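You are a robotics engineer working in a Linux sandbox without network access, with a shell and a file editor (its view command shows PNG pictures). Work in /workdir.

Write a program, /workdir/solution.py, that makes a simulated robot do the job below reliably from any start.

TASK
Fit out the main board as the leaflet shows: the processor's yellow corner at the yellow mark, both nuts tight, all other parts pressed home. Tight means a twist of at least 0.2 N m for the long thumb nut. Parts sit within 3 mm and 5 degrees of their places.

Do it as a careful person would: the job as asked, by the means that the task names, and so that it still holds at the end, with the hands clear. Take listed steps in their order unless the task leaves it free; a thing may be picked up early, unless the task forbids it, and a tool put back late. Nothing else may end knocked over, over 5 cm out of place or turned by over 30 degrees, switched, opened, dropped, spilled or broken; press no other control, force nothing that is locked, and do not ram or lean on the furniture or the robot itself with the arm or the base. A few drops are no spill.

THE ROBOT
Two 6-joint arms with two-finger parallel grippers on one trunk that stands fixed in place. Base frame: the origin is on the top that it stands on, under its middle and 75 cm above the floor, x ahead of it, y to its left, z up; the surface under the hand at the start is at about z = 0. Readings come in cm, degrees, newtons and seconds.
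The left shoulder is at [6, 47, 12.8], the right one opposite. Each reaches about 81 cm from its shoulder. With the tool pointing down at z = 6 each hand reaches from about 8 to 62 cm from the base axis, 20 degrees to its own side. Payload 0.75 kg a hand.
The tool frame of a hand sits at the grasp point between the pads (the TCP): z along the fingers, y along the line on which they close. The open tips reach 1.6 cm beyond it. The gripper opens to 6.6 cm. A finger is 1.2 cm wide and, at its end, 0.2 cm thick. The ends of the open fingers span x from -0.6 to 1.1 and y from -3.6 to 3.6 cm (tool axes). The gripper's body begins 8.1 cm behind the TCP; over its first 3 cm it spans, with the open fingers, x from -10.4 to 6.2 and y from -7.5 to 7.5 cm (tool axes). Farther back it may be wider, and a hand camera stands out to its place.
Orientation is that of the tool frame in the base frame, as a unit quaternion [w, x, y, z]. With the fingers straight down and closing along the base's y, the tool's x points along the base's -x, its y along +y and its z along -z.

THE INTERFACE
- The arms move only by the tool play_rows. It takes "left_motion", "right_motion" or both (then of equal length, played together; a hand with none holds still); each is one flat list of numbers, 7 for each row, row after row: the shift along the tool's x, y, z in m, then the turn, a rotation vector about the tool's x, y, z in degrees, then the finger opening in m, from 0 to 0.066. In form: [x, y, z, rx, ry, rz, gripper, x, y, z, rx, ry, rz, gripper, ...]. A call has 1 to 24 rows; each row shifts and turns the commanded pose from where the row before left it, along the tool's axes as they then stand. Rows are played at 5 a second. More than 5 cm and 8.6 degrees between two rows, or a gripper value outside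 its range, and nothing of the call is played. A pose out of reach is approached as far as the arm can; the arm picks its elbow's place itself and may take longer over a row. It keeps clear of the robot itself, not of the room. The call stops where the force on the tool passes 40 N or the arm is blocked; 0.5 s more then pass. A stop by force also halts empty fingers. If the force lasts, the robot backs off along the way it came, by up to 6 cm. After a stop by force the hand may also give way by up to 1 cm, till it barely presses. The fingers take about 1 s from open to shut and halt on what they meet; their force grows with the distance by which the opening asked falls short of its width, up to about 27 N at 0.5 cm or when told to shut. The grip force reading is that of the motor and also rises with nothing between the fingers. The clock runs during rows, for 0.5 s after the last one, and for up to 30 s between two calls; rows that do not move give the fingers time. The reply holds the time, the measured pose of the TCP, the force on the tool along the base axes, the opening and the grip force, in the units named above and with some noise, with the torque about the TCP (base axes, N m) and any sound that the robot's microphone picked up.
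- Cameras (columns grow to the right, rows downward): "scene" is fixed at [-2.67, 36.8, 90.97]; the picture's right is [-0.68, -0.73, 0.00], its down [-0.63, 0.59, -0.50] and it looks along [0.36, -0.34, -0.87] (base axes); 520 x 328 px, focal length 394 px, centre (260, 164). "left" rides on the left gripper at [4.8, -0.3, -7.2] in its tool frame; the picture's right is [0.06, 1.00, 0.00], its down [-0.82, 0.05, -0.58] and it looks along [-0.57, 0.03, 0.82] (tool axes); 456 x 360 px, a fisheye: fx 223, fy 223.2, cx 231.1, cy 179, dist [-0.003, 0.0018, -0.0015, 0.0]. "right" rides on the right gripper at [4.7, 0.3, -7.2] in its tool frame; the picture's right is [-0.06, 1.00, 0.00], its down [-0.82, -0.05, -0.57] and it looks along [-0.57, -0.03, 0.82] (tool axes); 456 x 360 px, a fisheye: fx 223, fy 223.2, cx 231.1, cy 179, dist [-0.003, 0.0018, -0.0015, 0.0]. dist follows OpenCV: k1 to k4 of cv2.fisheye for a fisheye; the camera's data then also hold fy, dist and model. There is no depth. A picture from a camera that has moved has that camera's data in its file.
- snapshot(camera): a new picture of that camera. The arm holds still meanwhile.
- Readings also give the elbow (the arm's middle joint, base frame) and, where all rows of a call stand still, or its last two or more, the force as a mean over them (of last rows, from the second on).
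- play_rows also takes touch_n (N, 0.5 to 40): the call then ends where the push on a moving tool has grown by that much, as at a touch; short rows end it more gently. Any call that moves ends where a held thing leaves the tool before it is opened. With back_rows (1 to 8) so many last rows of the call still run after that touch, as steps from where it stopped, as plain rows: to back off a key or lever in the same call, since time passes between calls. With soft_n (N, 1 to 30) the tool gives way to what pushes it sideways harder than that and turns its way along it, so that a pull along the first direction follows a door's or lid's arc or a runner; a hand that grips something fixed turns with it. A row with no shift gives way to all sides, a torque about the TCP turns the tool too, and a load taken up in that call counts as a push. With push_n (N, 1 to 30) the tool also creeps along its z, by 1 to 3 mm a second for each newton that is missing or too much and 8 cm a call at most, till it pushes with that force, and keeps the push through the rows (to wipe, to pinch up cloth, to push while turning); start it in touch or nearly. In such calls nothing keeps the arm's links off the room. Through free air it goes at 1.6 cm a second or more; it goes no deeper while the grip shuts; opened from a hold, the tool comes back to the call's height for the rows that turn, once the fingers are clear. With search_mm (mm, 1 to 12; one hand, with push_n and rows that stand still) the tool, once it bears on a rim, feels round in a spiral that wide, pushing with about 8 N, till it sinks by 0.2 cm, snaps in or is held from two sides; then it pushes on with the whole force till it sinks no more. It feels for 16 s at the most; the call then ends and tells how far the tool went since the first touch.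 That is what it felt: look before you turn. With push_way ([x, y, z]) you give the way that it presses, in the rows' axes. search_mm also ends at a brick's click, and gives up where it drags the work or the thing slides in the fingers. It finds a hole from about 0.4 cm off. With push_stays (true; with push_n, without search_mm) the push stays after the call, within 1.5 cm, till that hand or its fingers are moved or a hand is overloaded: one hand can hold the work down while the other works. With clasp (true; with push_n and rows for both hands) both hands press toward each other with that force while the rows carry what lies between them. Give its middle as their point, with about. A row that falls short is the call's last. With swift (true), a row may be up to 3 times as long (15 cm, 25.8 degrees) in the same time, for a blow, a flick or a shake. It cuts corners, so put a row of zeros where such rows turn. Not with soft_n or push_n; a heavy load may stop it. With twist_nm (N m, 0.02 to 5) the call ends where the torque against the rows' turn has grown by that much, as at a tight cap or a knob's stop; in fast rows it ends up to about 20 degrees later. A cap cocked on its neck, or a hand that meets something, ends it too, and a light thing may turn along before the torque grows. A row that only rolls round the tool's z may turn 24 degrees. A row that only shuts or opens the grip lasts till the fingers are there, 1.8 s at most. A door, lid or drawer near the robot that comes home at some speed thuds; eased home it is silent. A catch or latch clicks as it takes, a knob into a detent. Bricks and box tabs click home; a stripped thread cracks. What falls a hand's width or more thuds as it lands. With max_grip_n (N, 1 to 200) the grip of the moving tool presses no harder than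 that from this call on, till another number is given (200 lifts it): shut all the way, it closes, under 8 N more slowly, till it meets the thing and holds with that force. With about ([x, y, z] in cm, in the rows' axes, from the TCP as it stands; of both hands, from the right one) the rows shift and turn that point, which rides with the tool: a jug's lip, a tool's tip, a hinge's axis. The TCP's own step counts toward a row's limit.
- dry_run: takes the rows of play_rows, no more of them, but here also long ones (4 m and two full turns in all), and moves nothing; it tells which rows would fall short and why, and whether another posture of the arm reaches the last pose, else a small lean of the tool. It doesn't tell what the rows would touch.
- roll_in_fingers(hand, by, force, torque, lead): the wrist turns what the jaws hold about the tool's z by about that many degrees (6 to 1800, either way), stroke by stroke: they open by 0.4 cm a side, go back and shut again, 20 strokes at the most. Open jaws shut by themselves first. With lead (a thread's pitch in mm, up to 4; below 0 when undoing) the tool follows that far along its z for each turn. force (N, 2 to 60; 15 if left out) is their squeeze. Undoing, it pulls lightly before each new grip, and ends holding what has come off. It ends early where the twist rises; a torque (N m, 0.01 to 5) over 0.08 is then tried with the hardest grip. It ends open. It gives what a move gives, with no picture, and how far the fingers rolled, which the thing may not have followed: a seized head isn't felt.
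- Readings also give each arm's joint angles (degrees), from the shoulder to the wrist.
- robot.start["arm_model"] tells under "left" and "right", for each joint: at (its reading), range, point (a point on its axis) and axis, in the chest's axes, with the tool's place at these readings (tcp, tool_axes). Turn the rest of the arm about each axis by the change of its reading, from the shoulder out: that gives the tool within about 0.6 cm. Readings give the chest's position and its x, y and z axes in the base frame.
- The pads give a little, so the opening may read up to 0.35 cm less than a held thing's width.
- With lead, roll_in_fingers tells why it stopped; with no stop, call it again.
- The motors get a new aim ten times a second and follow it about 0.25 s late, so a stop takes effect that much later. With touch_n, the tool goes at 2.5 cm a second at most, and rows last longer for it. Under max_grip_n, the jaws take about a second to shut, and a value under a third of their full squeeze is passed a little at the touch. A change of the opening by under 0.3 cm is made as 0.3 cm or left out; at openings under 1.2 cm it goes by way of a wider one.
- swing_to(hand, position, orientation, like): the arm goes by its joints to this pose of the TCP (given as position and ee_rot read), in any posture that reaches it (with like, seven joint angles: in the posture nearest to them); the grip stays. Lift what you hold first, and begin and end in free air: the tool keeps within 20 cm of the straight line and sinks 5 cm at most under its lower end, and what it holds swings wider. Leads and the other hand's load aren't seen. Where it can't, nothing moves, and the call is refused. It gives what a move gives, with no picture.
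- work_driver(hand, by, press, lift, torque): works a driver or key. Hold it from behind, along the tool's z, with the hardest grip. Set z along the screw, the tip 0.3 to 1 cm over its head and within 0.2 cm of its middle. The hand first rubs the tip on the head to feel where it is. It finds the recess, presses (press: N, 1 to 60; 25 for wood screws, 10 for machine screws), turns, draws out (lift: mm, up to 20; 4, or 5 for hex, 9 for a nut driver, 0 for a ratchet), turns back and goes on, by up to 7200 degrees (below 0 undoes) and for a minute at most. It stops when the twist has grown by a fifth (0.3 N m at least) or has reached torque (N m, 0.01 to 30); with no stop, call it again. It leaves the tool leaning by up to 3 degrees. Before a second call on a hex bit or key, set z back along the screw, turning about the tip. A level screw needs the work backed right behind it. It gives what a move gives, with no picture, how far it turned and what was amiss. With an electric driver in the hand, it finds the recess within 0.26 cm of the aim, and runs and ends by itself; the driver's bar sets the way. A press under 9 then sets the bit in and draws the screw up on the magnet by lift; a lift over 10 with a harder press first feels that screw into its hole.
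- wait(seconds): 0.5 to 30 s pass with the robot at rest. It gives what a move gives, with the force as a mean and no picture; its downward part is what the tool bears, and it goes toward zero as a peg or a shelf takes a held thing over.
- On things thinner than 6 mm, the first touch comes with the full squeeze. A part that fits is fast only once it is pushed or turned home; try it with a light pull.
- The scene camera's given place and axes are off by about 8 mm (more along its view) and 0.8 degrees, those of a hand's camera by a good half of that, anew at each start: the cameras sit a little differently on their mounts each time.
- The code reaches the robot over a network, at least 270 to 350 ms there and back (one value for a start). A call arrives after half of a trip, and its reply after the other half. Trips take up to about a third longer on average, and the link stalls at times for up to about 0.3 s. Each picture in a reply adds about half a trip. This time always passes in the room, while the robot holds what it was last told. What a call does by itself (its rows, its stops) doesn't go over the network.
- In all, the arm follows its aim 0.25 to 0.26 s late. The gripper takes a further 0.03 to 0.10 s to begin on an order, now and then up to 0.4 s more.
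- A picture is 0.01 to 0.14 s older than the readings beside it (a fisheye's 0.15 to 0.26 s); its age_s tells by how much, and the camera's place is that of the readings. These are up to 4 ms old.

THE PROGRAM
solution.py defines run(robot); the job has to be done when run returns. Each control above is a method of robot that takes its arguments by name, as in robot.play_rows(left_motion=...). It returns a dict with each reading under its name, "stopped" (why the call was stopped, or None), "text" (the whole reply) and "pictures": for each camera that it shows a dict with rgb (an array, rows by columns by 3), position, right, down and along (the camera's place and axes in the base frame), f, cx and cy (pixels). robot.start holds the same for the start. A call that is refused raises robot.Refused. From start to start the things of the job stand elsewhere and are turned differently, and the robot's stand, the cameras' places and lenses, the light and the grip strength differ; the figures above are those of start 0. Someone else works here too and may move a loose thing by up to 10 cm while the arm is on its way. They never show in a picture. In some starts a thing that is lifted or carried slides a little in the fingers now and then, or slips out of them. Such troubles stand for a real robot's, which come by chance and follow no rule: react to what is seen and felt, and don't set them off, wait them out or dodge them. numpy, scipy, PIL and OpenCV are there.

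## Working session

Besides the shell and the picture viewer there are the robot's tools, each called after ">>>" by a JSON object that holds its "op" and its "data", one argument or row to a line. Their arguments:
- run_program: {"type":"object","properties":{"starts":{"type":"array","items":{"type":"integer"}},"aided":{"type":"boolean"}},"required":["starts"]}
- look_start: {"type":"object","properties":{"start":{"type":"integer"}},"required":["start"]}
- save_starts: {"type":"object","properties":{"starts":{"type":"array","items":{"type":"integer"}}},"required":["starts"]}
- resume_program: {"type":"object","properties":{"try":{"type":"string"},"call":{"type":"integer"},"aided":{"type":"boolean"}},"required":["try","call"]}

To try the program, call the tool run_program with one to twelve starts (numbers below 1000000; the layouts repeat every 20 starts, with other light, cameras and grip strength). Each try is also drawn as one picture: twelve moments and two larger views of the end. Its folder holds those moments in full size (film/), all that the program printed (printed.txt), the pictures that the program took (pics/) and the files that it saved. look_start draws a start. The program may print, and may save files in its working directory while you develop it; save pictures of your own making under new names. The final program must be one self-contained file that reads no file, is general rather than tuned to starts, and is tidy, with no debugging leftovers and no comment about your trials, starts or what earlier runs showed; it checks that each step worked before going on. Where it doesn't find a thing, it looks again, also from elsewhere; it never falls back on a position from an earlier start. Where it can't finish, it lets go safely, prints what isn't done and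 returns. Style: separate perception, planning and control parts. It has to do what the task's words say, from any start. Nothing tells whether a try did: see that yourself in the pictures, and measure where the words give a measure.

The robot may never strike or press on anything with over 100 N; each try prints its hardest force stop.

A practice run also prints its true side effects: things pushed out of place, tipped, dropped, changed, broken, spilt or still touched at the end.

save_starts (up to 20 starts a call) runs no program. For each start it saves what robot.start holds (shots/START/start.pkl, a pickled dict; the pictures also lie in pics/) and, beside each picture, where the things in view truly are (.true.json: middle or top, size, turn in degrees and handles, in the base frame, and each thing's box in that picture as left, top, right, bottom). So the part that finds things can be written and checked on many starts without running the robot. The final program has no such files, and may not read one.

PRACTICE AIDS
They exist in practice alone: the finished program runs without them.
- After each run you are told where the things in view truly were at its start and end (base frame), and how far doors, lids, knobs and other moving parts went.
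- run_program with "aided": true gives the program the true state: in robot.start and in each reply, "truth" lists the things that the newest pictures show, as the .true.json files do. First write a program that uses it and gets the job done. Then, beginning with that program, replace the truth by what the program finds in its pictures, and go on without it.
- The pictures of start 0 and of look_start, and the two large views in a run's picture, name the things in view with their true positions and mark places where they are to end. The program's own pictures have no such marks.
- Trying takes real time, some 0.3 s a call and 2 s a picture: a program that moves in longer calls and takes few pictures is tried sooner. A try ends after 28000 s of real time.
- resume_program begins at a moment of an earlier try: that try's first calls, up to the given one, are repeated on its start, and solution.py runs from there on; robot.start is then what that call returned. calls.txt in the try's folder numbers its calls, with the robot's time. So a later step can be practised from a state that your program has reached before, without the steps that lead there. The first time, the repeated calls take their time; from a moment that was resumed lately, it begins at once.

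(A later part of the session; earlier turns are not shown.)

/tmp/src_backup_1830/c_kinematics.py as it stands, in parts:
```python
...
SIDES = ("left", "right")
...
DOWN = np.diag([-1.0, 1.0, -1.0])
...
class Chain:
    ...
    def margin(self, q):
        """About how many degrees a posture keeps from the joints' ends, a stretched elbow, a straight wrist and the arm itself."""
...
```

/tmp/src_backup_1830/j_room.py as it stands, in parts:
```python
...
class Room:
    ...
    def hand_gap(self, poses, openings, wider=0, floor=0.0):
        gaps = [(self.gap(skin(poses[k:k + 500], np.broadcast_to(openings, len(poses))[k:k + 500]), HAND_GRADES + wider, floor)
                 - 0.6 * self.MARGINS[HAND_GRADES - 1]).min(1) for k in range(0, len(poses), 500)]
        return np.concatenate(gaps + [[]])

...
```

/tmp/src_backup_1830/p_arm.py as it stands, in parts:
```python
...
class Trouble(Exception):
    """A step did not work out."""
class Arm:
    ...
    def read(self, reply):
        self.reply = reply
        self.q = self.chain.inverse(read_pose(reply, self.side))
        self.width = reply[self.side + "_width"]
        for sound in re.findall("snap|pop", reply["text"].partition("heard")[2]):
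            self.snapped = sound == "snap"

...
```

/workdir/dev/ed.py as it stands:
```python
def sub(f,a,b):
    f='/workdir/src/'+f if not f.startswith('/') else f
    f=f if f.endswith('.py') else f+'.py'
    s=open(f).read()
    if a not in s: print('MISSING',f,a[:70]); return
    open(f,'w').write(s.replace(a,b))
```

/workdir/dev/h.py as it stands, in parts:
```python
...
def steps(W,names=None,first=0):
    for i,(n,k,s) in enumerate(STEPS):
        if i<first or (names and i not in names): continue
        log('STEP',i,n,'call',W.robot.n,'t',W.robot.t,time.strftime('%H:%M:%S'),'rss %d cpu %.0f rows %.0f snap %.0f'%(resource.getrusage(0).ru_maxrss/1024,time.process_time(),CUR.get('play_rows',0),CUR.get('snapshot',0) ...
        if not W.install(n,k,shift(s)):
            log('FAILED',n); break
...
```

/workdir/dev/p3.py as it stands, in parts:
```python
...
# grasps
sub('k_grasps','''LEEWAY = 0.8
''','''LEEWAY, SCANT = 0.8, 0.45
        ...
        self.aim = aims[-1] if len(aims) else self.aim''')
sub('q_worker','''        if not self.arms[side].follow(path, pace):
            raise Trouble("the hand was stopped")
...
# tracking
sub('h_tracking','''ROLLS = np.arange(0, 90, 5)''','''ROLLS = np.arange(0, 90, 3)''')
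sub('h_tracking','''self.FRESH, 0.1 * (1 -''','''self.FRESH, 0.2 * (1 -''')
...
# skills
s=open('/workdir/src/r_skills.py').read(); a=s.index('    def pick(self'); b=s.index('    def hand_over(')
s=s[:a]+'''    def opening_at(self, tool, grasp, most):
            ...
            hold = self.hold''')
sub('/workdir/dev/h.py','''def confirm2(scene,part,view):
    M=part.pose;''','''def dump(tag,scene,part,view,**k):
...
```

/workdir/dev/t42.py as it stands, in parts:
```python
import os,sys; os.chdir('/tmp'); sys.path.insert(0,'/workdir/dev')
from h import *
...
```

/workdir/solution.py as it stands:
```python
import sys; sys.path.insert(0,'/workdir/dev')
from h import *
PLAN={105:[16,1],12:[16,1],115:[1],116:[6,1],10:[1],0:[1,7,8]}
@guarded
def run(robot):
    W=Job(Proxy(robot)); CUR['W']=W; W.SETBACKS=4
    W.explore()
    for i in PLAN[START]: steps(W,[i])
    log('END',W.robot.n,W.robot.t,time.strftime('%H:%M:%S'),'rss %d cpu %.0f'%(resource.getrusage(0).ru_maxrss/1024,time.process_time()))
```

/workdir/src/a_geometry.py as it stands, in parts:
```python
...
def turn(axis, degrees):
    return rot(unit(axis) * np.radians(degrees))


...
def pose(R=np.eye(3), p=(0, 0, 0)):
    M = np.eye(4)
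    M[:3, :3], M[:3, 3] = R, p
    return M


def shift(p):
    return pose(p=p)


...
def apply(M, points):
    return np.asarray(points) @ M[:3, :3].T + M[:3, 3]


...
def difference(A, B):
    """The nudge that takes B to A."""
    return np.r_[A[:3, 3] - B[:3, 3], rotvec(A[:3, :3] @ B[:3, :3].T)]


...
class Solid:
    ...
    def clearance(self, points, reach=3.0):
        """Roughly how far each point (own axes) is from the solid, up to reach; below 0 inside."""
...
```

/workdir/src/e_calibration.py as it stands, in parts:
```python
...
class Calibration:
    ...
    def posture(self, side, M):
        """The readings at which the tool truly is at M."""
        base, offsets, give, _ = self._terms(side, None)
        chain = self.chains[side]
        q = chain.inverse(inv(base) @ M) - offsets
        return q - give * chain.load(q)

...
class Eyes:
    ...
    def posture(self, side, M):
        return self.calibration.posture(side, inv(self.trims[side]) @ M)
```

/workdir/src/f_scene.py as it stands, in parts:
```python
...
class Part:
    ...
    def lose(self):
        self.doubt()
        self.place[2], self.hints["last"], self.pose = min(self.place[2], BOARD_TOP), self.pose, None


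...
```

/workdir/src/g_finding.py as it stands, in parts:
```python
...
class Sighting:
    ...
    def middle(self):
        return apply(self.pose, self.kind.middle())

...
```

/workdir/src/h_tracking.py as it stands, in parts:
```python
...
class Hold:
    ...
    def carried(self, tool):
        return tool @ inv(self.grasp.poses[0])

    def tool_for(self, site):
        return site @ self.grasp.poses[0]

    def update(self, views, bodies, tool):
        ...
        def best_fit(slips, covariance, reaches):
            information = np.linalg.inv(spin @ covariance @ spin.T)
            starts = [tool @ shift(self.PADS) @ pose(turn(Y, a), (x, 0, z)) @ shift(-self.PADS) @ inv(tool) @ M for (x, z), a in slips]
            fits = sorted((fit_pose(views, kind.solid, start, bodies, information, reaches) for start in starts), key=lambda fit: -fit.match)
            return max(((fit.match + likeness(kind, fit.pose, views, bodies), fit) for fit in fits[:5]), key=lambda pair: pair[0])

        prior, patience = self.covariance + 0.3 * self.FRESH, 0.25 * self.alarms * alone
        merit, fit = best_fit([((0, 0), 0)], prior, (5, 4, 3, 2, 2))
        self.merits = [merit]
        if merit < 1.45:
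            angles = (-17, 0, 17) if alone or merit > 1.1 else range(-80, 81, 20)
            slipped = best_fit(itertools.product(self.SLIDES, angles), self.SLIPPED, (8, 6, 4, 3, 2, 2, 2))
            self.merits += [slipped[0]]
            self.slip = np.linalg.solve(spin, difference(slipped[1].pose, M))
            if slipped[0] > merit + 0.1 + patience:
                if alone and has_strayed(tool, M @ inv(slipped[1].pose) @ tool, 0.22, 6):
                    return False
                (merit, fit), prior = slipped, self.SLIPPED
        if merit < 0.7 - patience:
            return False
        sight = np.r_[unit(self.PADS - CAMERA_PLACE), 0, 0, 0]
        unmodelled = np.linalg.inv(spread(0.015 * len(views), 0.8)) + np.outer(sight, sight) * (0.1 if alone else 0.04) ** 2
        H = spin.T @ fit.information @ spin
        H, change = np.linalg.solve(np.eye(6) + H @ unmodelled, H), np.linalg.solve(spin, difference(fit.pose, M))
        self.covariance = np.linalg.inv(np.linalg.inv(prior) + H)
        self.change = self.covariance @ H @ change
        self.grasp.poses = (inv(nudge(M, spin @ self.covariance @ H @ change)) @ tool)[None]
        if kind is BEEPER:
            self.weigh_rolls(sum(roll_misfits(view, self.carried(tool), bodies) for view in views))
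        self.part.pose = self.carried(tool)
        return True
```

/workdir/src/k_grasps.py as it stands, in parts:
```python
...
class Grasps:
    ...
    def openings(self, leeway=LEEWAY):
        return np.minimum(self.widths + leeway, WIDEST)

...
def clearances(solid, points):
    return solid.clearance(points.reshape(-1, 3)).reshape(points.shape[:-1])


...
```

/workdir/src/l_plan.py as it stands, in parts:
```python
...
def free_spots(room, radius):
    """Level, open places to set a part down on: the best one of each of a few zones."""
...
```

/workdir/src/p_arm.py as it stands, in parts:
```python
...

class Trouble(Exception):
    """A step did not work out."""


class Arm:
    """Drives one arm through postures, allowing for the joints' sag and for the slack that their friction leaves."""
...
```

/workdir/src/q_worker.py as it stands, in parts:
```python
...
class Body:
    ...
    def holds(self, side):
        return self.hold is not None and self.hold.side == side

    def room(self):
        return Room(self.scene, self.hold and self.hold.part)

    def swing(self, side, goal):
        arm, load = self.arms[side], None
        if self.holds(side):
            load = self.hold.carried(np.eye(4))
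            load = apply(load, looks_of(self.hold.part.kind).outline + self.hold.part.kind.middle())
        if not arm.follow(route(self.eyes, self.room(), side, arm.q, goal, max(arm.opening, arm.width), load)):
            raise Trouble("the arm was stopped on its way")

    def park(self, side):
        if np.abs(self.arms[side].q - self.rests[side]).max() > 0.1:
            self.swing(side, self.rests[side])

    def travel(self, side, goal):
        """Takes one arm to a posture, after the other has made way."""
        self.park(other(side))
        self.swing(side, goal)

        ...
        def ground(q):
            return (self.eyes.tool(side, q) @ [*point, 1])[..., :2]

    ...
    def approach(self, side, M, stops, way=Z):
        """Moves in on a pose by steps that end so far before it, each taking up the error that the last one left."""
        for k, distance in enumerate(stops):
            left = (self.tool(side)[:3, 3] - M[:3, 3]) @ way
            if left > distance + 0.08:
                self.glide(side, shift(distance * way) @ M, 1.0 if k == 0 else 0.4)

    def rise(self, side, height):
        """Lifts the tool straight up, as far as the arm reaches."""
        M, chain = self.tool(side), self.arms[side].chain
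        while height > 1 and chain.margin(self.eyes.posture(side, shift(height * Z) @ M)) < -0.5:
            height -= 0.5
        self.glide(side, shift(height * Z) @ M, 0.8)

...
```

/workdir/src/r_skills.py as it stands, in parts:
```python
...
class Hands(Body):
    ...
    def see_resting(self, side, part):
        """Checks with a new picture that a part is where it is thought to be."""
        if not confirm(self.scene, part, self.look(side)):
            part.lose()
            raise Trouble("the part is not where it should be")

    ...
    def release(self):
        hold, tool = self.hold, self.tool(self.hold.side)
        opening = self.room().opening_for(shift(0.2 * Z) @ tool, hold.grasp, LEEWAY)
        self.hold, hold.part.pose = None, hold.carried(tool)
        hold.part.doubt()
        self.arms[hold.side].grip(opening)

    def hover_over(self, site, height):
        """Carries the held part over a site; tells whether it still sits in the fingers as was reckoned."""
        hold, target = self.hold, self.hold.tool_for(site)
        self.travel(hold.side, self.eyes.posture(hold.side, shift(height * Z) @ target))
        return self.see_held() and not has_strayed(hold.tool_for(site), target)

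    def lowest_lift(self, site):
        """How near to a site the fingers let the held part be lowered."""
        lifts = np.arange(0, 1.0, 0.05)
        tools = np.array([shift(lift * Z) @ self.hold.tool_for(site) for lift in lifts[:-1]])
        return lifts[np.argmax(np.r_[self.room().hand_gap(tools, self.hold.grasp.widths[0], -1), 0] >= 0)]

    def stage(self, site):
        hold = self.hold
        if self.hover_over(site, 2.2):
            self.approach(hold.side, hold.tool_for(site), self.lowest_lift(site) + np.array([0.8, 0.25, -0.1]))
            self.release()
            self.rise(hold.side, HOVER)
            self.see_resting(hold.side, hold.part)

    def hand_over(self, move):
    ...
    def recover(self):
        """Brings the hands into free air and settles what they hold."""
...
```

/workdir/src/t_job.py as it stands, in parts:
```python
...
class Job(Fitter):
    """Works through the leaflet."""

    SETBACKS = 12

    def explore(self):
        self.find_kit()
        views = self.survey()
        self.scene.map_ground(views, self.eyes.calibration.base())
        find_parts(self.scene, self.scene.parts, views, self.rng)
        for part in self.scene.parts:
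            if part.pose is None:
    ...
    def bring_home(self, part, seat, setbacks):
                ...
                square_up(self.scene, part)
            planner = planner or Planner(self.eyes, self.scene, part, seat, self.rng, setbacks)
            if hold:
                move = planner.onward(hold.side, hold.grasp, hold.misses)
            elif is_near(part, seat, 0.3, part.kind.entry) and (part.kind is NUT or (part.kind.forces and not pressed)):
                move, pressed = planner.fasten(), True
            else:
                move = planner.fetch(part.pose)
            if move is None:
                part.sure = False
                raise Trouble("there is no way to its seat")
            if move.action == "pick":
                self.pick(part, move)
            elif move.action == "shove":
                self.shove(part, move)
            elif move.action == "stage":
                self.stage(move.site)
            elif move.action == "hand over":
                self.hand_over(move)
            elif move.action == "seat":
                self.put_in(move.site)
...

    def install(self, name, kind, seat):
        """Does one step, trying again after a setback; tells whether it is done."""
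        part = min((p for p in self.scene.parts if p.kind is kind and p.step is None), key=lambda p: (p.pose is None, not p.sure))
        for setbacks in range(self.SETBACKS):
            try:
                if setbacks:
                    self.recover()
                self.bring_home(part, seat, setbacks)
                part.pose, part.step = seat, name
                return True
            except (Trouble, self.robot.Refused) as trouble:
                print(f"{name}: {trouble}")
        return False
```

```bash
cd /workdir; cat src/j_room.py src/f_scene.py
```

```text
# ======================================================================================
# Planning: free space, routes and viewpoints
# ======================================================================================

# Up to this height, things that have been moved may stand anywhere.
STRAYS = 3.8


def hand_points():
    """Points on the hand's skin: place with the fingers shut, the way each moves as they open, and its grade of margin."""
    rows = []
    for back in (0, 0.3, 0.6, 1.0, 1.5, 2.1, 2.8, 3.6, 4.6, 5.8, 7.0, 8.2, 9.2):
        x0, x1, y0, y1 = (np.interp(back, TIP[2] - FINGER[:, 0], FINGER[:, k]) for k in range(1, 5))
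        grade = 1 + np.searchsorted([1.2, 3.0, 5.0], back)
        rows += [(x, s * y, TIP[2] - back, s, grade) for x in np.linspace(x0, x1, 5) for y in (y0, y1) for s in (-1, 1)]
    rows = np.array(rows + [(*point, 0, 5) for point in Solid(HAND_BODY, 2.4).points], np.float32)
    return rows[:, :3], rows[:, 3], rows[:, 4].astype(int)


HAND_POINTS, HAND_SIDES, HAND_GRADES = hand_points()


def skin(poses, openings):
    """The hand's points for an array of tool poses with their openings."""
    poses = poses.astype(np.float32)
    points = HAND_POINTS @ np.swapaxes(poses[:, :3, :3], 1, 2) + poses[:, None, :3, 3]
    half = np.broadcast_to(openings, len(poses)).astype(np.float32) / 2
    return points + (half[:, None] * HAND_SIDES)[..., None] * poses[:, None, :3, 1]


class Room:
    """The heights of what is in the way, widened by several grades of margin."""

    MARGINS = np.array([0, 0.1, 0.2, 0.4, 0.7, 1.2, 1.8, 2.4])

    def __init__(self, scene, without=None):
        levels = [np.maximum(np.maximum(scene.heights(without), scene.clutter), scene.blanket)]
        for step in np.round(np.diff(self.MARGINS) / CELL).astype(int):
            levels.append(cv2.dilate(levels[-1], cv2.getStructuringElement(cv2.MORPH_ELLIPSE, (2 * step + 1,) * 2)))
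        self.levels = np.array(levels)

    def gap(self, points, grades, floor=0.0):
        """How high each point is above what lies within its margin, and above a floor."""
        return points[..., 2] - np.maximum(self.levels[(grades, *cell_of(points))], floor)

    def hand_gap(self, poses, openings, wider=0, floor=0.0):
        gaps = [(self.gap(skin(poses[k:k + 500], np.broadcast_to(openings, len(poses))[k:k + 500]), HAND_GRADES + wider, floor)
                 - 0.6 * self.MARGINS[HAND_GRADES - 1]).min(1) for k in range(0, len(poses), 500)]
        return np.concatenate(gaps + [[]])

    def opening_for(self, tool, grasp, most):
        """How far the fingers should open round a part, with the tool at a pose: by the most leeway that there is room for."""
        for leeway, wider in ((1.8, 1), (1.3, 1), (LEEWAY, 0)):
            if leeway <= most and self.hand_gap(tool[None], grasp.openings(leeway), wider)[0] > 0:
                return grasp.openings(leeway)[0]
        return grasp.openings(SCANT)[0]

    def in_sight(self, eyes, target, beyond):
        """Whether lines from the eyes to a target stay free till they are within a given distance of it."""
        lines = target + unit(eyes - target)[:, None] * np.linspace(beyond, beyond + 10, 40)[:, None]
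        return self.gap(lines, 1).min(1) > 0


def between_postures(path, step=0.03):
    return np.vstack([np.linspace(a, b, 2 + int(np.abs((b - a) * [1, 1, 1, 0.5, 0.5, 0.25]).max() / step))[1:]
                      for a, b in zip(path, path[1:])])


def route(eyes, room, side, start, goal, opening, load=None):
    """Postures that lead from start to goal, with the arm raised at the shoulder as far as is needed.

    load: the points, in the tool's frame, of what the hand holds."""
    def gaps(postures):
        poses = eyes.tool(side, postures)
        gap = room.hand_gap(poses, opening, 2, STRAYS)
        if load is not None:
            gap = np.minimum(gap, room.gap(load @ np.swapaxes(poses[:, :3, :3], 1, 2) + poses[:, None, :3, 3], 4, STRAYS).min(1))
        return gap

    def lifts(q):
        raised = q - np.radians([0, 2, 4, 7, 11, 16, 23, 32])[:, None] * np.eye(6)[1]
        return list(raised[gaps(raised) > 1.0]) or [raised[-1]]

    best, best_gap = None, -np.inf
    ups, downs = lifts(start), lifts(goal)
    for k in range(max(len(ups), len(downs))):
        up, down = ups[min(k, len(ups) - 1)], downs[min(k, len(downs) - 1)]
        gap = gaps(between_postures([up, down])).min()
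        if gap > best_gap:
            best, best_gap = [up, down, goal], gap
        if gap > 1.0:
            break
    return best


def viewpoint(eyes, room, side, start, target, distance, taken, rng, steep=0.6, size=2.0):
    """A posture from which the hand's camera sees the target, near to start and from a way not yet taken, or None."""
    count, mount = 1500, eyes.calibration.mount(side)
    poses = np.tile(np.eye(4), (count, 1, 1))
    lean = Rotation.from_rotvec(np.c_[rng.normal(0, 0.45, (count, 2)), np.zeros(count)]).as_matrix()
    poses[:, :3, :3] = lean @ about(2, rng.uniform(-np.pi, np.pi, count)) @ DOWN
    sight = unit(np.c_[rng.uniform(-0.2, 0.2, count), rng.uniform(-0.4, -0.1, count), np.ones(count)]) @ mount[:3, :3].T
    ranges = distance * rng.uniform(0.95, 1.35, count)
    poses[:, :3, 3] = target - np.einsum("nij,nj->ni", poses[:, :3, :3], mount[:3, 3] + sight * ranges[:, None])
    postures, cameras = eyes.posture(side, poses), (poses @ mount)[:, :3, 3]
    ways = unit(cameras - target)
    usable = np.flatnonzero((eyes.calibration.chains[side].margin(postures) > 4) & (ways[:, 2] > 0.35))
    usable = usable[(room.hand_gap(poses[usable], WIDEST, 2, STRAYS) > 1.2) & room.in_sight(cameras[usable], target, size)]
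    if not len(usable):
        return None
    novelty = np.min([np.linalg.norm(ways - way, axis=1) for way in taken] + [np.full(count, 0.9)], axis=0)
    score = novelty + steep * ways[:, 2] - ranges / distance - 0.08 * np.abs(postures - start).max(1)
    return postures[usable[score[usable].argmax()]]
# ======================================================================================
# Perception: what stands where
# ======================================================================================

CELL, CORNER, CELLS = 0.1, np.array([-36.0, -56.0]), (740, 1120)


def cell_of(points):
    index = ((points[..., :2] - CORNER) / CELL + 0.5).astype(np.int32)
    return np.clip(index[..., 0], 0, CELLS[0] - 1), np.clip(index[..., 1], 0, CELLS[1] - 1)


def raise_heights(heights, solid, M):
    """Draws the top of a solid into a map of heights."""
    for piece in solid.pieces:
        corners, normals = apply(M, piece.corners), piece.normals @ M[:3, :3].T
        (i0, j0), (i1, j1) = cell_of(corners.min(0)), cell_of(corners.max(0))
        x, y = CORNER[0] + CELL * np.arange(i0, i1 + 1)[:, None], CORNER[1] + CELL * np.arange(j0, j1 + 1)
        top, bottom = np.full((len(x), len(y)), corners[:, 2].max()), np.full((len(x), len(y)), -1e3)
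        for normal, offset in zip(normals, piece.offsets + normals @ M[:3, 3] + 0.01):
            z = (offset - normal[0] * x - normal[1] * y) / (normal[2] if abs(normal[2]) > 1e-5 else 1e-5)
            top, bottom = (top, np.maximum(bottom, z)) if normal[2] < -1e-5 else (np.minimum(top, z), bottom)
        window = heights[i0:i1 + 1, j0:j1 + 1]
        window[:] = np.where(top >= bottom, np.maximum(window, top), window)
    return heights


class Tints:
    """Pixels as brightness and two hues, ready to be compared with colours."""

    def __init__(self, rgb):
        self.level, self.a, self.b = np.moveaxis(rgb @ OPPONENT.T.astype(np.float32), -1, 0)
        clipped = np.maximum(rgb.max(-1) - 225, 0)
        self.weight = (2.5 + 0.01 * self.level + 0.075 * np.hypot(self.a, self.b) + 0.1 * clipped) ** -2

    def unlike(self, colour, darkest=0.4):
        """Squared error of each pixel against a colour, in any light from darkest on and with some sheen."""
        level, a, b = np.moveaxis(np.asarray(colour, np.float32) @ OPPONENT.T.astype(np.float32), -1, 0)
        light = (level * self.level / 400 + (a * self.a + b * self.b) * self.weight) / (level ** 2 / 400 + (a * a + b * b) * self.weight)
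        light = np.clip(light, darkest, 1.2)
        sheen = self.level - light * level
        return (sheen / np.where(sheen > 0, 22, 10)) ** 2 + ((self.a - light * a) ** 2 + (self.b - light * b) ** 2) * self.weight


@dataclass(eq=False)
class Part:
    """What is known of a part.

    pose: None while it is missing. place: where to look for it. views: those taken since it last moved.
    hints: poses that it may well have. ghosts: places where it seemed to be, and the fingers met nothing.
    sure: its pose is beyond doubt. alarms: how often it was wrongly thought to have left that pose.
    fast: it has been snapped or screwed home. misses: how often it has missed its seat. step: the step that it has done."""
    kind: Kind
    pose: np.ndarray = None
    place: np.ndarray = None
    views: list = field(default_factory=list)
    hints: dict = field(default_factory=dict)
    ghosts: list = field(default_factory=list)
    sure: bool = False
    alarms: int = 0
    fast: bool = False
    misses: int = 0
    step: str = None

    def middle(self):
        return apply(self.pose, self.kind.middle())

    def doubt(self):
        """Notes that the part may have moved."""
        self.place, self.views, self.sure = self.middle(), [], False

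    def lose(self):
        self.doubt()
        self.place[2], self.hints["last"], self.pose = min(self.place[2], BOARD_TOP), self.pose, None


class Scene:
    """The parts, and the heights of everything else that a hand could meet."""

    def __init__(self):
        self.parts = [Part(kind) for _, kind, _ in STEPS]
        self.mat, self.kit = np.eye(4), KIT
        self.floor = raise_heights(np.zeros(CELLS, np.float32), KIT, np.eye(4))
        self.open_ground = cv2.dilate((self.floor[::5, ::5] > 0).astype(np.uint8), np.ones((21, 21))) > 0
        self.blanket = 7.0
        self.clutter = self.clutter_heights()

    def bodies(self, without=None):
        return [(part.kind.solid, part.pose) for part in self.parts if part.pose is not None and part is not without]

    def surroundings(self, without=None):
        return [(self.kit, np.eye(4))] + self.bodies(without) + GROUND

    def slide(self, D):
        """Moves everything by D but the board and what stands on it."""
        self.mat = D @ self.mat
        self.kit = kit_with(self.mat)
        self.floor = raise_heights(np.zeros(CELLS, np.float32), self.kit, np.eye(4))
        for part in self.parts:
            if part.pose is not None and (np.abs(part.middle()[:2]) > BOARD.high[:2]).any():
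                part.pose, part.views = D @ part.pose, [replace(view, pose=D @ view.pose) for view in part.views]

    def supports(self, without=None):
        """The heights of what a part could rest on."""
        return cv2.erode(self.heights(without), np.ones((3, 3)))

    def clutter_heights(self):
        """Wherever a wide patch of ground is not known to be open, something is taken to stand.

        Before the mat that is the leaflet's stand, steep in front and sheer at its sides; beyond the mat's ends it is a heap."""
        closed = cv2.morphologyEx((~self.open_ground).astype(np.uint8), cv2.MORPH_OPEN, np.ones((19, 19)))
        stand = 1.8 * cv2.distanceTransform(np.repeat(closed, 8, axis=1), cv2.DIST_L2, 5)[:, 4::8] * 5 * CELL
        heap = closed * np.minimum(3.5 + cv2.distanceTransform(closed, cv2.DIST_L2, 5) * 5 * CELL, 14)
        beyond = np.abs(CORNER[1] + CELL * np.arange(2, CELLS[1], 5)) > 37
        return cv2.resize(np.where(beyond, heap, np.minimum(stand, 26)), CELLS[::-1])

    def map_ground(self, views, base):
        """Marks as open the ground where the views show bare table; the robot's base stands at the given pose."""
        x, y = (CORNER[k] + CELL * np.arange(2, CELLS[k], 5) for k in (0, 1))
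        ground = np.dstack(np.meshgrid(x, y, [0.0], indexing="ij"))
        votes = np.zeros(ground.shape[:2])
        for view in views:
            pixels = view.project(ground)
            near = np.linalg.norm(ground - view.pose[:3, 3], axis=-1) < 2.6 * view.pose[2, 3]
            bare = view.shows(pixels) & near & (Tints(view.sample(pixels)).unlike(TABLE, 0.55) < 9)
            votes += cv2.morphologyEx(bare.astype(np.uint8), cv2.MORPH_OPEN, np.ones((3, 3)))
        mat = cv2.dilate((self.floor[2::5, 2::5] > 0).astype(np.uint8), np.ones((5, 5))) > 0
        patches = cv2.connectedComponents(((votes > 0) | mat).astype(np.uint8), connectivity=4)[1]
        self.open_ground = patches == patches[mat][0]
        self.blanket, self.clutter = 0.0, raise_heights(self.clutter_heights(), STANDS, base)

    def heights(self, without=None):
        heights = self.floor.copy()
        for solid, M in self.bodies(without):
            raise_heights(heights, solid, M)
        return heights
```

```bash
cd /workdir; cp -r src /tmp/src_backup_1850; cat > /tmp/e1.py <<'E'
import sys; sys.path.insert(0,'/workdir/dev')
from ed import sub
sub('h_tracking','self.merits = [merit]\n','self.merits = [merit]  # dev\n')
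sub('h_tracking','self.merits += [slipped[0]]\n','self.merits += [slipped[0]]  # dev\n')
sub('h_tracking','difference(slipped[1].pose, M))\n','difference(slipped[1].pose, M))  # dev\n')
sub('h_tracking','self.change = self.covariance @ H @ change\n','self.change = self.covariance @ H @ change  # dev\n')
sub('h_tracking','@ view.pose\n    return fit\n','@ view.pose\n    return fit  # dev\n')
sub('l_plan','''@dataclass
class Move:''','''def laying_site(eyes, room, hold):
    """A pose in which the held part, just as it hangs from a hand that points down, touches open ground."""
    kind, sites = hold.part.kind, []
    for spot, yaw in itertools.product(free_spots(room, 0), range(0, 360, 45)):
        M = hold.carried(pose(turn(Z, yaw) @ DOWN))
        sites.append(shift(spot - [*apply(M, kind.middle())[:2], apply(M, kind.solid.corners)[:, 2].min()]) @ M)
    if not sites:
        raise Trouble("there is no open ground")
    tools = hold.tool_for(np.array(sites))
    margins = eyes.calibration.chains[hold.side].margin(eyes.posture(hold.side, tools))
    gaps = np.minimum(room.hand_gap(tools, hold.grasp.openings()[0]), [room.gap(apply(M, kind.solid.points), 4).min() for M in sites])
    return sites[np.argmax(gaps + 0.02 * np.minimum(margins, 15) - 10 * (margins < 3))]


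@dataclass
class Move:''')
sub('r_skills','''    def stage(self, site):
        hold = self.hold
        if self.hover_over(site, 2.2):
            self.approach(hold.side, hold.tool_for(site), self.lowest_lift(site) + np.array([0.8, 0.25, -0.1]))
            self.release()
            self.rise(hold.side, HOVER)
            self.see_resting(hold.side, hold.part)
''','''    def set_down(self, site):
        side = self.hold.side
        self.approach(side, self.hold.tool_for(site), self.lowest_lift(site) + np.array([0.8, 0.25, -0.1]))
        self.release()
        self.rise(side, HOVER)

    def stage(self, site):
        """Sets the held part down where it can be taken up in a better way."""
        hold = self.hold
        if self.hover_over(site, 2.2):
            self.set_down(site)
            self.see_resting(hold.side, hold.part)

    def let_go(self):
        """Lays the held part on open ground, whichever way up it comes to lie."""
        hold, site = self.hold, laying_site(self.eyes, self.room(), self.hold)
        self.travel(hold.side, self.eyes.posture(hold.side, shift(HOVER * Z) @ hold.tool_for(site)))
        self.set_down(site)
        hold.part.lose()
''')
sub('q_worker','''        arm, load = self.arms[side], None
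        if self.holds(side):''','''        arm, load = self.arms[side], None
        if not np.isfinite(goal).all():
            raise Trouble("the place is out of reach")
        if self.holds(side):''')
sub('p_arm','''class Trouble(Exception):
    """A step did not work out."""


''','')
s=open('/workdir/src/t_job.py').read()
s=s[:s.index('    def install(self')]+'''    def persist(self, name, action):
        """Tries an action, which is told the number of setbacks so far, till it works; tells whether it did."""
        for setbacks in range(self.SETBACKS):
            try:
                if setbacks:
                    self.recover()
                action(setbacks)
                return True
            except (Trouble, ValueError, self.robot.Refused) as trouble:
                print(f"{name}: {trouble}")
        return False

    def install(self, name, kind, seat):
        """Does one step; tells whether it is done."""
        part = min((p for p in self.scene.parts if p.kind is kind and p.step is None), key=lambda p: (p.pose is None, not p.sure))
        if self.persist(name, lambda setbacks: self.bring_home(part, seat, setbacks)):
            part.pose, part.step = seat, name
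        return part.step is not None

    def stand_clear(self):
        if self.hold:
            self.let_go()
        for side in SIDES:
            self.arms[side].opening = WIDEST
            self.park(side)

    def work(self):
        """Does the steps in their order, as far as they can be done; gives the names of those that are left."""
        left = list(STEPS)
        if self.persist("looking round", lambda _: self.explore()):
            while left and self.install(*left[0]):
                left.pop(0)
        self.persist("standing clear", lambda _: self.stand_clear())
        return [name for name, _, _ in left]


def run(robot):
    left = Job(robot).work()
    print("Not done: " + ", ".join(left) if left else "All parts are in their seats.")
'''
s=s.replace('''            if move is None:
                part.sure = False
''','''            if move is None:
                if hold:
                    self.let_go()
                part.sure = False
''').replace('SETBACKS = 12','SETBACKS = 20').replace('''        """Does one step; tells whether it is done."""
''','''        """Does one step; tells whether it is done."""
        seat = shift(seat)
''')
open('/workdir/src/t_job.py','w').write(s)
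sub('/workdir/dev/h.py','W.install(n,k,shift(s))','W.install(n,k,s)')
E
python3 /tmp/e1.py; sed -n 1,40p src/a_geometry.py; cat src/c_kinematics.py
```

```text
import contextlib
import functools
import itertools
import re
from dataclasses import dataclass, field, replace

import cv2
import numpy as np
from scipy.spatial import ConvexHull
from scipy.spatial.transform import Rotation

# ======================================================================================
# Geometry. Lengths are in cm; a pose is a 4 x 4 matrix.
# ======================================================================================

X, Y, Z = np.eye(3)


def unit(v):
    v = np.asarray(v, float)
    return v / (np.linalg.norm(v, axis=-1, keepdims=True) + 1e-12)


def rot(v):
    """Rotation matrix of a rotation vector in radians."""
    return cv2.Rodrigues(np.asarray(v, float))[0]


def turn(axis, degrees):
    return rot(unit(axis) * np.radians(degrees))


def rotvec(R):
    return Rotation.from_matrix(R[:3, :3]).as_rotvec()


def angle(R):
    """Angle of a rotation in degrees."""
    return np.degrees(np.arccos(np.clip((np.trace(R[:3, :3]) - 1) / 2, -1, 1)))

# ======================================================================================
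# The arms' kinematics
# ======================================================================================

SIDES = ("left", "right")
MOVING_JOINTS = [0, 1, 3, 4, 5, 6]
DOWN = np.diag([-1.0, 1.0, -1.0])


def other(side):
    return SIDES[1 - SIDES.index(side)]


def about(axis, angles):
    """Rotation matrices about coordinate axis 0, 1 or 2, for an array of angles."""
    R = np.zeros(np.shape(angles) + (3, 3))
    i, j = (axis + 1) % 3, (axis + 2) % 3
    R[..., axis, axis] = 1
    R[..., i, i] = R[..., j, j] = np.cos(angles)
    R[..., j, i] = np.sin(angles)
    R[..., i, j] = -np.sin(angles)
    return R


class Chain:
    """One arm as its motors read it, in the base frame. All methods take arrays of postures or poses."""

    FLANGE = turn(Y, 90)
    OUTPOSTS = np.array([(0, 0, 1.5), (0, -4, -2), (0, 4, -2), (0, -7, -9), (0, 7, -9), (6, 0, -8.5), (-11, 0, -11), (0, 0, -14), (0, 0, -20)])

    def __init__(self, model, chest):
        at, ranges, points, axes = (np.array(model[k], float)[MOVING_JOINTS] for k in ("at", "range", "point", "axis"))
        hand = np.sign(axes[0, 2])
        self.signs = np.array([hand, 1, 1, hand, 1, hand])
        self.low, self.high = np.radians(ranges.T)
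        self.shoulder = points[1] + chest
        upper = points[2] - points[1]
        self.upper = np.linalg.norm(upper)
        self.rake = np.arctan2(upper @ np.cross(axes[1], Z), upper[2]) - np.radians(at[1])
        self.fore = np.linalg.norm(points[4] - points[2])
        self.hand = np.linalg.norm(model["tcp"] - points[4])

    def links(self, q):
        """Elbow, wrist, the forearm's and the wrist's axes and the tool's pose."""
        q = np.moveaxis(np.asarray(q, float), -1, 0)
        waist = about(2, q[0])
        elbow = self.shoulder + self.upper * (waist @ about(1, q[1] + self.rake))[..., 2]
        forearm = waist @ about(1, q[1] + q[2] - np.pi / 2) @ about(0, q[3])
        wrist = elbow + self.fore * forearm[..., 0]
        M = np.zeros(q.shape[1:] + (4, 4))
        M[..., :3, :3] = forearm @ about(1, q[4]) @ about(0, q[5]) @ self.FLANGE
        M[..., :3, 3], M[..., 3, 3] = wrist + self.hand * M[..., :3, 2], 1
        return elbow, wrist, waist, forearm, M

    def forward(self, q):
        return self.links(q)[-1]

    def inverse(self, M):
        """The posture with the elbow up and the wrist bent down; out of reach the elbow is NaN."""
        w = M[..., :3, 3] - self.hand * M[..., :3, 2] - self.shoulder
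        out, span = np.hypot(w[..., 0], w[..., 1]), np.linalg.norm(w, axis=-1)
        with np.errstate(invalid="ignore"):
            raised = np.arccos((self.upper ** 2 + span ** 2 - self.fore ** 2) / (2 * self.upper * span))
            bend = np.arccos((span ** 2 - self.upper ** 2 - self.fore ** 2) / (2 * self.upper * self.fore))
        q0 = np.arctan2(w[..., 1], w[..., 0])
        q1 = np.arctan2(out, w[..., 2]) - raised - self.rake
        q2 = bend + self.rake
        R = np.swapaxes(about(2, q0) @ about(1, q1 + q2 - np.pi / 2), -1, -2) @ M[..., :3, :3] @ self.FLANGE.T
        q3, q5 = np.arctan2(R[..., 1, 0], -R[..., 2, 0]), np.arctan2(R[..., 0, 1], R[..., 0, 2])
        return np.stack([q0, q1, q2, q3, np.arccos(np.clip(R[..., 0, 0], -1, 1)), q5], -1)

    def margin(self, q):
        """About how many degrees a posture keeps from the joints' ends, a stretched elbow, a straight wrist and the arm itself."""
        low = np.maximum(self.low, np.radians([-77, -90, 26, -100, 12, -180]))
        high = np.minimum(self.high, np.radians([77, 90, 170, 100, 180, 180]))
        margin = np.array(np.degrees(np.nan_to_num(np.minimum(q - low, high - q), nan=-1.0).min(-1)))
        folded = (margin > 0) & (q[..., 2] > np.radians(125))
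        elbow, _, _, _, M = self.links(q[folded])
        points = self.OUTPOSTS @ np.swapaxes(M[:, :3, :3], 1, 2) + M[:, None, :3, 3] - self.shoulder
        upper = (elbow - self.shoulder)[:, None] / self.upper
        along = (points * upper).sum(-1, keepdims=True).clip(0, self.upper)
        gaps = np.minimum(np.linalg.norm(points - along * upper, axis=-1) - 7.5, np.linalg.norm(points + 11 * Z, axis=-1) - 14.5)
        margin[folded] = np.minimum(margin[folded], 3 * gaps.min(1, initial=99))
        return margin

    def load(self, q):
        """Roughly the torques that the arm's own weight puts on its joints, in N m."""
        elbow, wrist, waist, forearm, M = self.links(q)
        hand = M[..., :3, 3] - 11 * M[..., :3, 2] - 0.8 * M[..., :3, 0]
        masses = [(1, 0.8, (self.shoulder + elbow) / 2), (2, 0.75, (elbow + wrist) / 2), (5, 0.8, hand)]
        joints = [(self.shoulder, waist[..., 2]), (self.shoulder, waist[..., 1]), (elbow, waist[..., 1]),
                  (wrist, forearm[..., 0]), (wrist, forearm[..., 1]), (wrist, M[..., :3, 2])]
        return np.stack([sum((np.cross(centre - point, -0.098 * mass * Z) * axis).sum(-1)
                             for last, mass, centre in masses if last >= j)
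                         for j, (point, axis) in enumerate(joints)], -1)
```

```bash
cd /workdir; cat > /tmp/e2.py <<'E'
import sys; sys.path.insert(0,'/workdir/dev')
from ed import sub
sub('a_geometry','''import contextlib
''','''"""Fits out the main board as its leaflet shows, with two arms and the cameras on their hands.

Perception matches models of the kit and its parts to the pictures, which also calibrate the arms.
Planning finds grasps, changes of grasp and routes. Control moves the arms and checks each step."""

import contextlib
''')
sub('a_geometry','''import Rotation

''','''import Rotation


class Trouble(Exception):
    """A step did not work out."""


''')
sub('c_kinematics','''        hand = np.sign(axes[0, 2])
        self.signs = np.array([hand, 1, 1, hand, 1, hand])
''','')
sub('t_job','''            self.arms[side].opening = WIDEST
            self.park(side)''','''            self.park(side)''')
E
python3 /tmp/e2.py; grep -n "signs" src/*.py dev/h.py dev/st.py | head
cat > build.py <<'E'
import glob,sys
parts=[''.join(l for l in open(f) if not l.rstrip().endswith('# dev')).strip('\n') for f in sorted(glob.glob('/workdir/src/[a-z]_*.py'))]
open(sys.argv[1] if len(sys.argv)>1 else '/workdir/solution.py','w').write('\n\n\n'.join(parts)+'\n')
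E
python3 build.py /tmp/sol.py; cd /tmp; time python3 -c "import sol; print(len(open('/tmp/sol.py').read()))"; python3 -m pyflakes /tmp/sol.py 2>&1 | head; cat /workdir/dev/st.py | head -30; grep -n "^def run\|^run" /workdir/dev/h.py
```

```text
144683
python3.13: No module named pyflakes
"""pickling of program state, kinds by reference"""
from tp import *
import copyreg,eng
KINDS=[k for _,k,_ in STEPS]
def kind_at(i): return KINDS[i]
copyreg.pickle(Kind,lambda k:(kind_at,(KINDS.index(k),)))
def lens_of(f,c,k,shape): return Lens(dict(f=f[0],fy=f[1],cx=c[0],cy=c[1],dist=k[:-1][::-1],rgb=np.zeros(shape)))
copyreg.pickle(Lens,lambda L:(lens_of,(L.f,L.c,L.k,(L.height,L.width))))
real	0m0.662s
user	0m0.729s
sys	0m0.036s
```

```bash
cd /workdir; for d in runs/027*; do echo $d; grep -E "^STEP|^END" $d/log.txt | tail -2 | cut -c1-140; grep -c snapshot $d/calls.txt; done; head -5 runs/028_start12/calls.txt | cut -c1-200; python3 dev/sum.py 027 | cut -c1-400
```

```text
runs/027_start0
STEP 8 second yellow plug call 325 t 738.4 17:03:42 rss 468 cpu 83 rows 882 snap 139
END 614 1462.5 17:15:57 rss 468 cpu 261
219
runs/027_start10
STEP 10 first nut call 635 t 1534.7 17:21:18 rss 467 cpu 184 rows 1755 snap 226
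STEP 11 second nut call 715 t 1812.9 17:27:18 rss 529 cpu 213 rows 2075 snap 238
222
runs/027_start115
STEP 1 beeper call 62 t 141.8 16:48:55 rss 213 cpu 31 rows 127 snap 44
END 104 350.6 16:54:17 rss 470 cpu 145
40
runs/027_start116
STEP 6 white plug call 348 t 762.7 17:03:47 rss 470 cpu 92 rows 888 snap 144
END 376 839.9 17:05:11 rss 470 cpu 114
101
runs/027_start12
STEP 16 green card call 680 t 1806.6 17:26:49 rss 538 cpu 152 rows 2114 snap 206
END 711 1940.4 17:29:36 rss 538 cpu 215
141
runs/027_start4
STEP 16 green card call 709 t 1924.5 17:31:14 rss 546 cpu 212 rows 2301 snap 243
END 1001 2596.8 17:51:06 rss 546 cpu 289
227
1 1.0 s swing_to
2 2.2 s swing_to
3 4.3 s play_rows
4 6.2 s play_rows
5 6.6 s snapshot
027_start0 0:17 1:26 2:20 3:24 4:36 5:40 6:43 7:75 8:289 | FAILED second yellow plug / END 614 1462.5 17:15:57 rss 468 cpu 261
    2yell:336gone 383the part is not to be found 429the part is not to be found 475the part is not to be found 521the part is not to be found 567the part is not to be found 613the part is not to be found
027_start10 0:33 1:252 2:52 3:22 4:55 5:40 6:25 7:32 8:60 9:22 10:80 11:-715 | FAILED second nut / Traceback (most recent call last):
    proce:49STOP beepe:101miss 141miss 208miss 267miss 269HELDUP chips:354gone purpl:420miss 2yell:555gone 2nut:766miss 799gone 847miss 871miss 897miss 935miss 969miss
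027_start115 0:20 1:42 | FAILED beeper / END 104 350.6 16:54:17 rss 470 cpu 145
    beepe:70STOP 74NOWAY 78NOWAY 86NOWAY 90NOWAY 95NOWAY 103NOWAY
027_start116 0:16 1:47 2:23 3:153 4:27 5:39 6:28 | FAILED white plug / END 376 839.9 17:05:11 rss 470 cpu 114
    teal :206miss 227gone white:348NOWAY 354NOWAY 358NOWAY 363NOWAY 367NOWAY 371NOWAY 375NOWAY
027_start12 0:16 1:61 2:23 3:23 4:38 5:40 6:54 7:44 8:42 9:25 10:87 11:78 12:22 13:22 14:25 15:36 16:31 | FAILED green card / END 711 1940.4 17:29:36 rss 538 cpu 215
    beepe:91miss green:680NOWAY 686NOWAY 691NOWAY 696NOWAY 701NOWAY 705NOWAY 709NOWAY
027_start4 0:18 1:33 2:22 3:36 4:18 5:19 6:44 7:29 8:26 9:20 10:75 11:186 12:19 13:30 14:30 15:60 16:292 | END 1001 2596.8 17:51:06 rss 546 cpu 289
    2nut:386gone 434gone 460gone 500gone green:716nomeet 780miss 815miss 838gone 909miss 980miss
```

```bash
cd /workdir; grep -n "def clearance" -A8 src/a_geometry.py; grep -n "def posture" -B12 -A12 src/e_calibration.py | cut -c1-170
```

```text
156:    def clearance(self, points, reach=3.0):
157-        """Roughly how far each point (own axes) is from the solid, up to reach; below 0 inside."""
158-        gap = np.full(len(points), reach)
159-        low, high = points.min(0) - reach, points.max(0) + reach
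160-        for piece in self.pieces:
161-            if (piece.corners.max(0) > low).all() and (piece.corners.min(0) < high).all():
162-                gap = np.minimum(gap, (points @ piece.normals.T - piece.offsets).max(1))
163-        return gap
164-
31-
32-    def tool(self, side, q, x=None):
33-        base, offsets, give, _ = self._terms(side, x)
34-        chain = self.chains[side]
35-        return base @ chain.forward(q + offsets + give * chain.load(q))
36-
37-    def mount(self, side, x=None):
38-        return nudge(self.mounts[side], self._terms(side, x)[3])
39-
40-    def camera(self, side, q, x=None):
41-        return self.tool(side, q, x) @ self.mount(side, x)
42-
43:    def posture(self, side, M):
44-        """The readings at which the tool truly is at M."""
45-        base, offsets, give, _ = self._terms(side, None)
46-        chain = self.chains[side]
47-        q = chain.inverse(inv(base) @ M) - offsets
48-        return q - give * chain.load(q)
49-
50-    def slide(self, D):
51-        """Moves the robot by D, with all that it has seen."""
52-        self.stand = D @ self.stand
53-        self.records = [(side, q, M if q is None else D @ M, W) for side, q, M, W in self.records]
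54-
55-    def _slopes(self, predict):
--
251-        places = view.pose[:3, 3] + rays * hits.depth[:, None]
252-        usable = (hits.normal[:, 2] > 0.9) & (np.abs(places[:, :2] - [-6, 0]) < [24, 37]).all(1) & (seen.max(1) < 253)
253-        for surfaces in ([MAT], [MAT, TABLE, LAMINATE]):
254-            chosen = usable & (hits.colour[:, None] == np.array(surfaces)).all(2).any(1)
255-            if chosen.sum() > 120:
256-                self.gains[side] = np.median(hits.colour[chosen] / (seen[chosen] + 0.5), axis=0)
257-                break
258-        view.gain = self.gains[side].astype(np.float32)
259-
260-    def tool(self, side, q):
261-        return self.trims[side] @ self.calibration.tool(side, q)
262-
263:    def posture(self, side, M):
264-        return self.calibration.posture(side, inv(self.trims[side]) @ M)
```

```bash
cd /workdir; cat > /tmp/e3.py <<'E'
import sys; sys.path.insert(0,'/workdir/dev')
from ed import sub
sub('k_grasps','''    return solid.clearance(points.reshape(-1, 3)).reshape(points.shape[:-1])''',
'''    flat = points.reshape(-1, 3)
    return np.concatenate([solid.clearance(flat[k:k + 20000]) for k in range(0, len(flat), 20000)]).reshape(points.shape[:-1])''')
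E
python3 /tmp/e3.py; cd dev; python3 t57.py 2>&1 | tail -22
```

```text
start VmHWM 90 RssAnon 45 RssFile 44
loaded VmHWM 145 RssAnon 90 RssFile 47
1 grasps 1440 [0, 19]
 init [25, 60]
 widen 544 [25, 74]
 pick [25, 46] VmHWM 194 RssAnon 97 RssFile 48 12 s
10 grasps 376 [25, 37]
 init [25, 86]
 widen 240 [25, 85]
 pick [25, 52] VmHWM 206 RssAnon 131 RssFile 48 10 s
13 grasps 1274 [25, 41]
 init [25, 76]
 widen 228 [25, 95]
 pick [25, 31] VmHWM 218 RssAnon 169 RssFile 48 5 s
16 grasps 1429 [26, 52]
 init [26, 76]
 widen 232 [26, 111]
 pick [26, 31] VmHWM 236 RssAnon 187 RssFile 48 8 s
```

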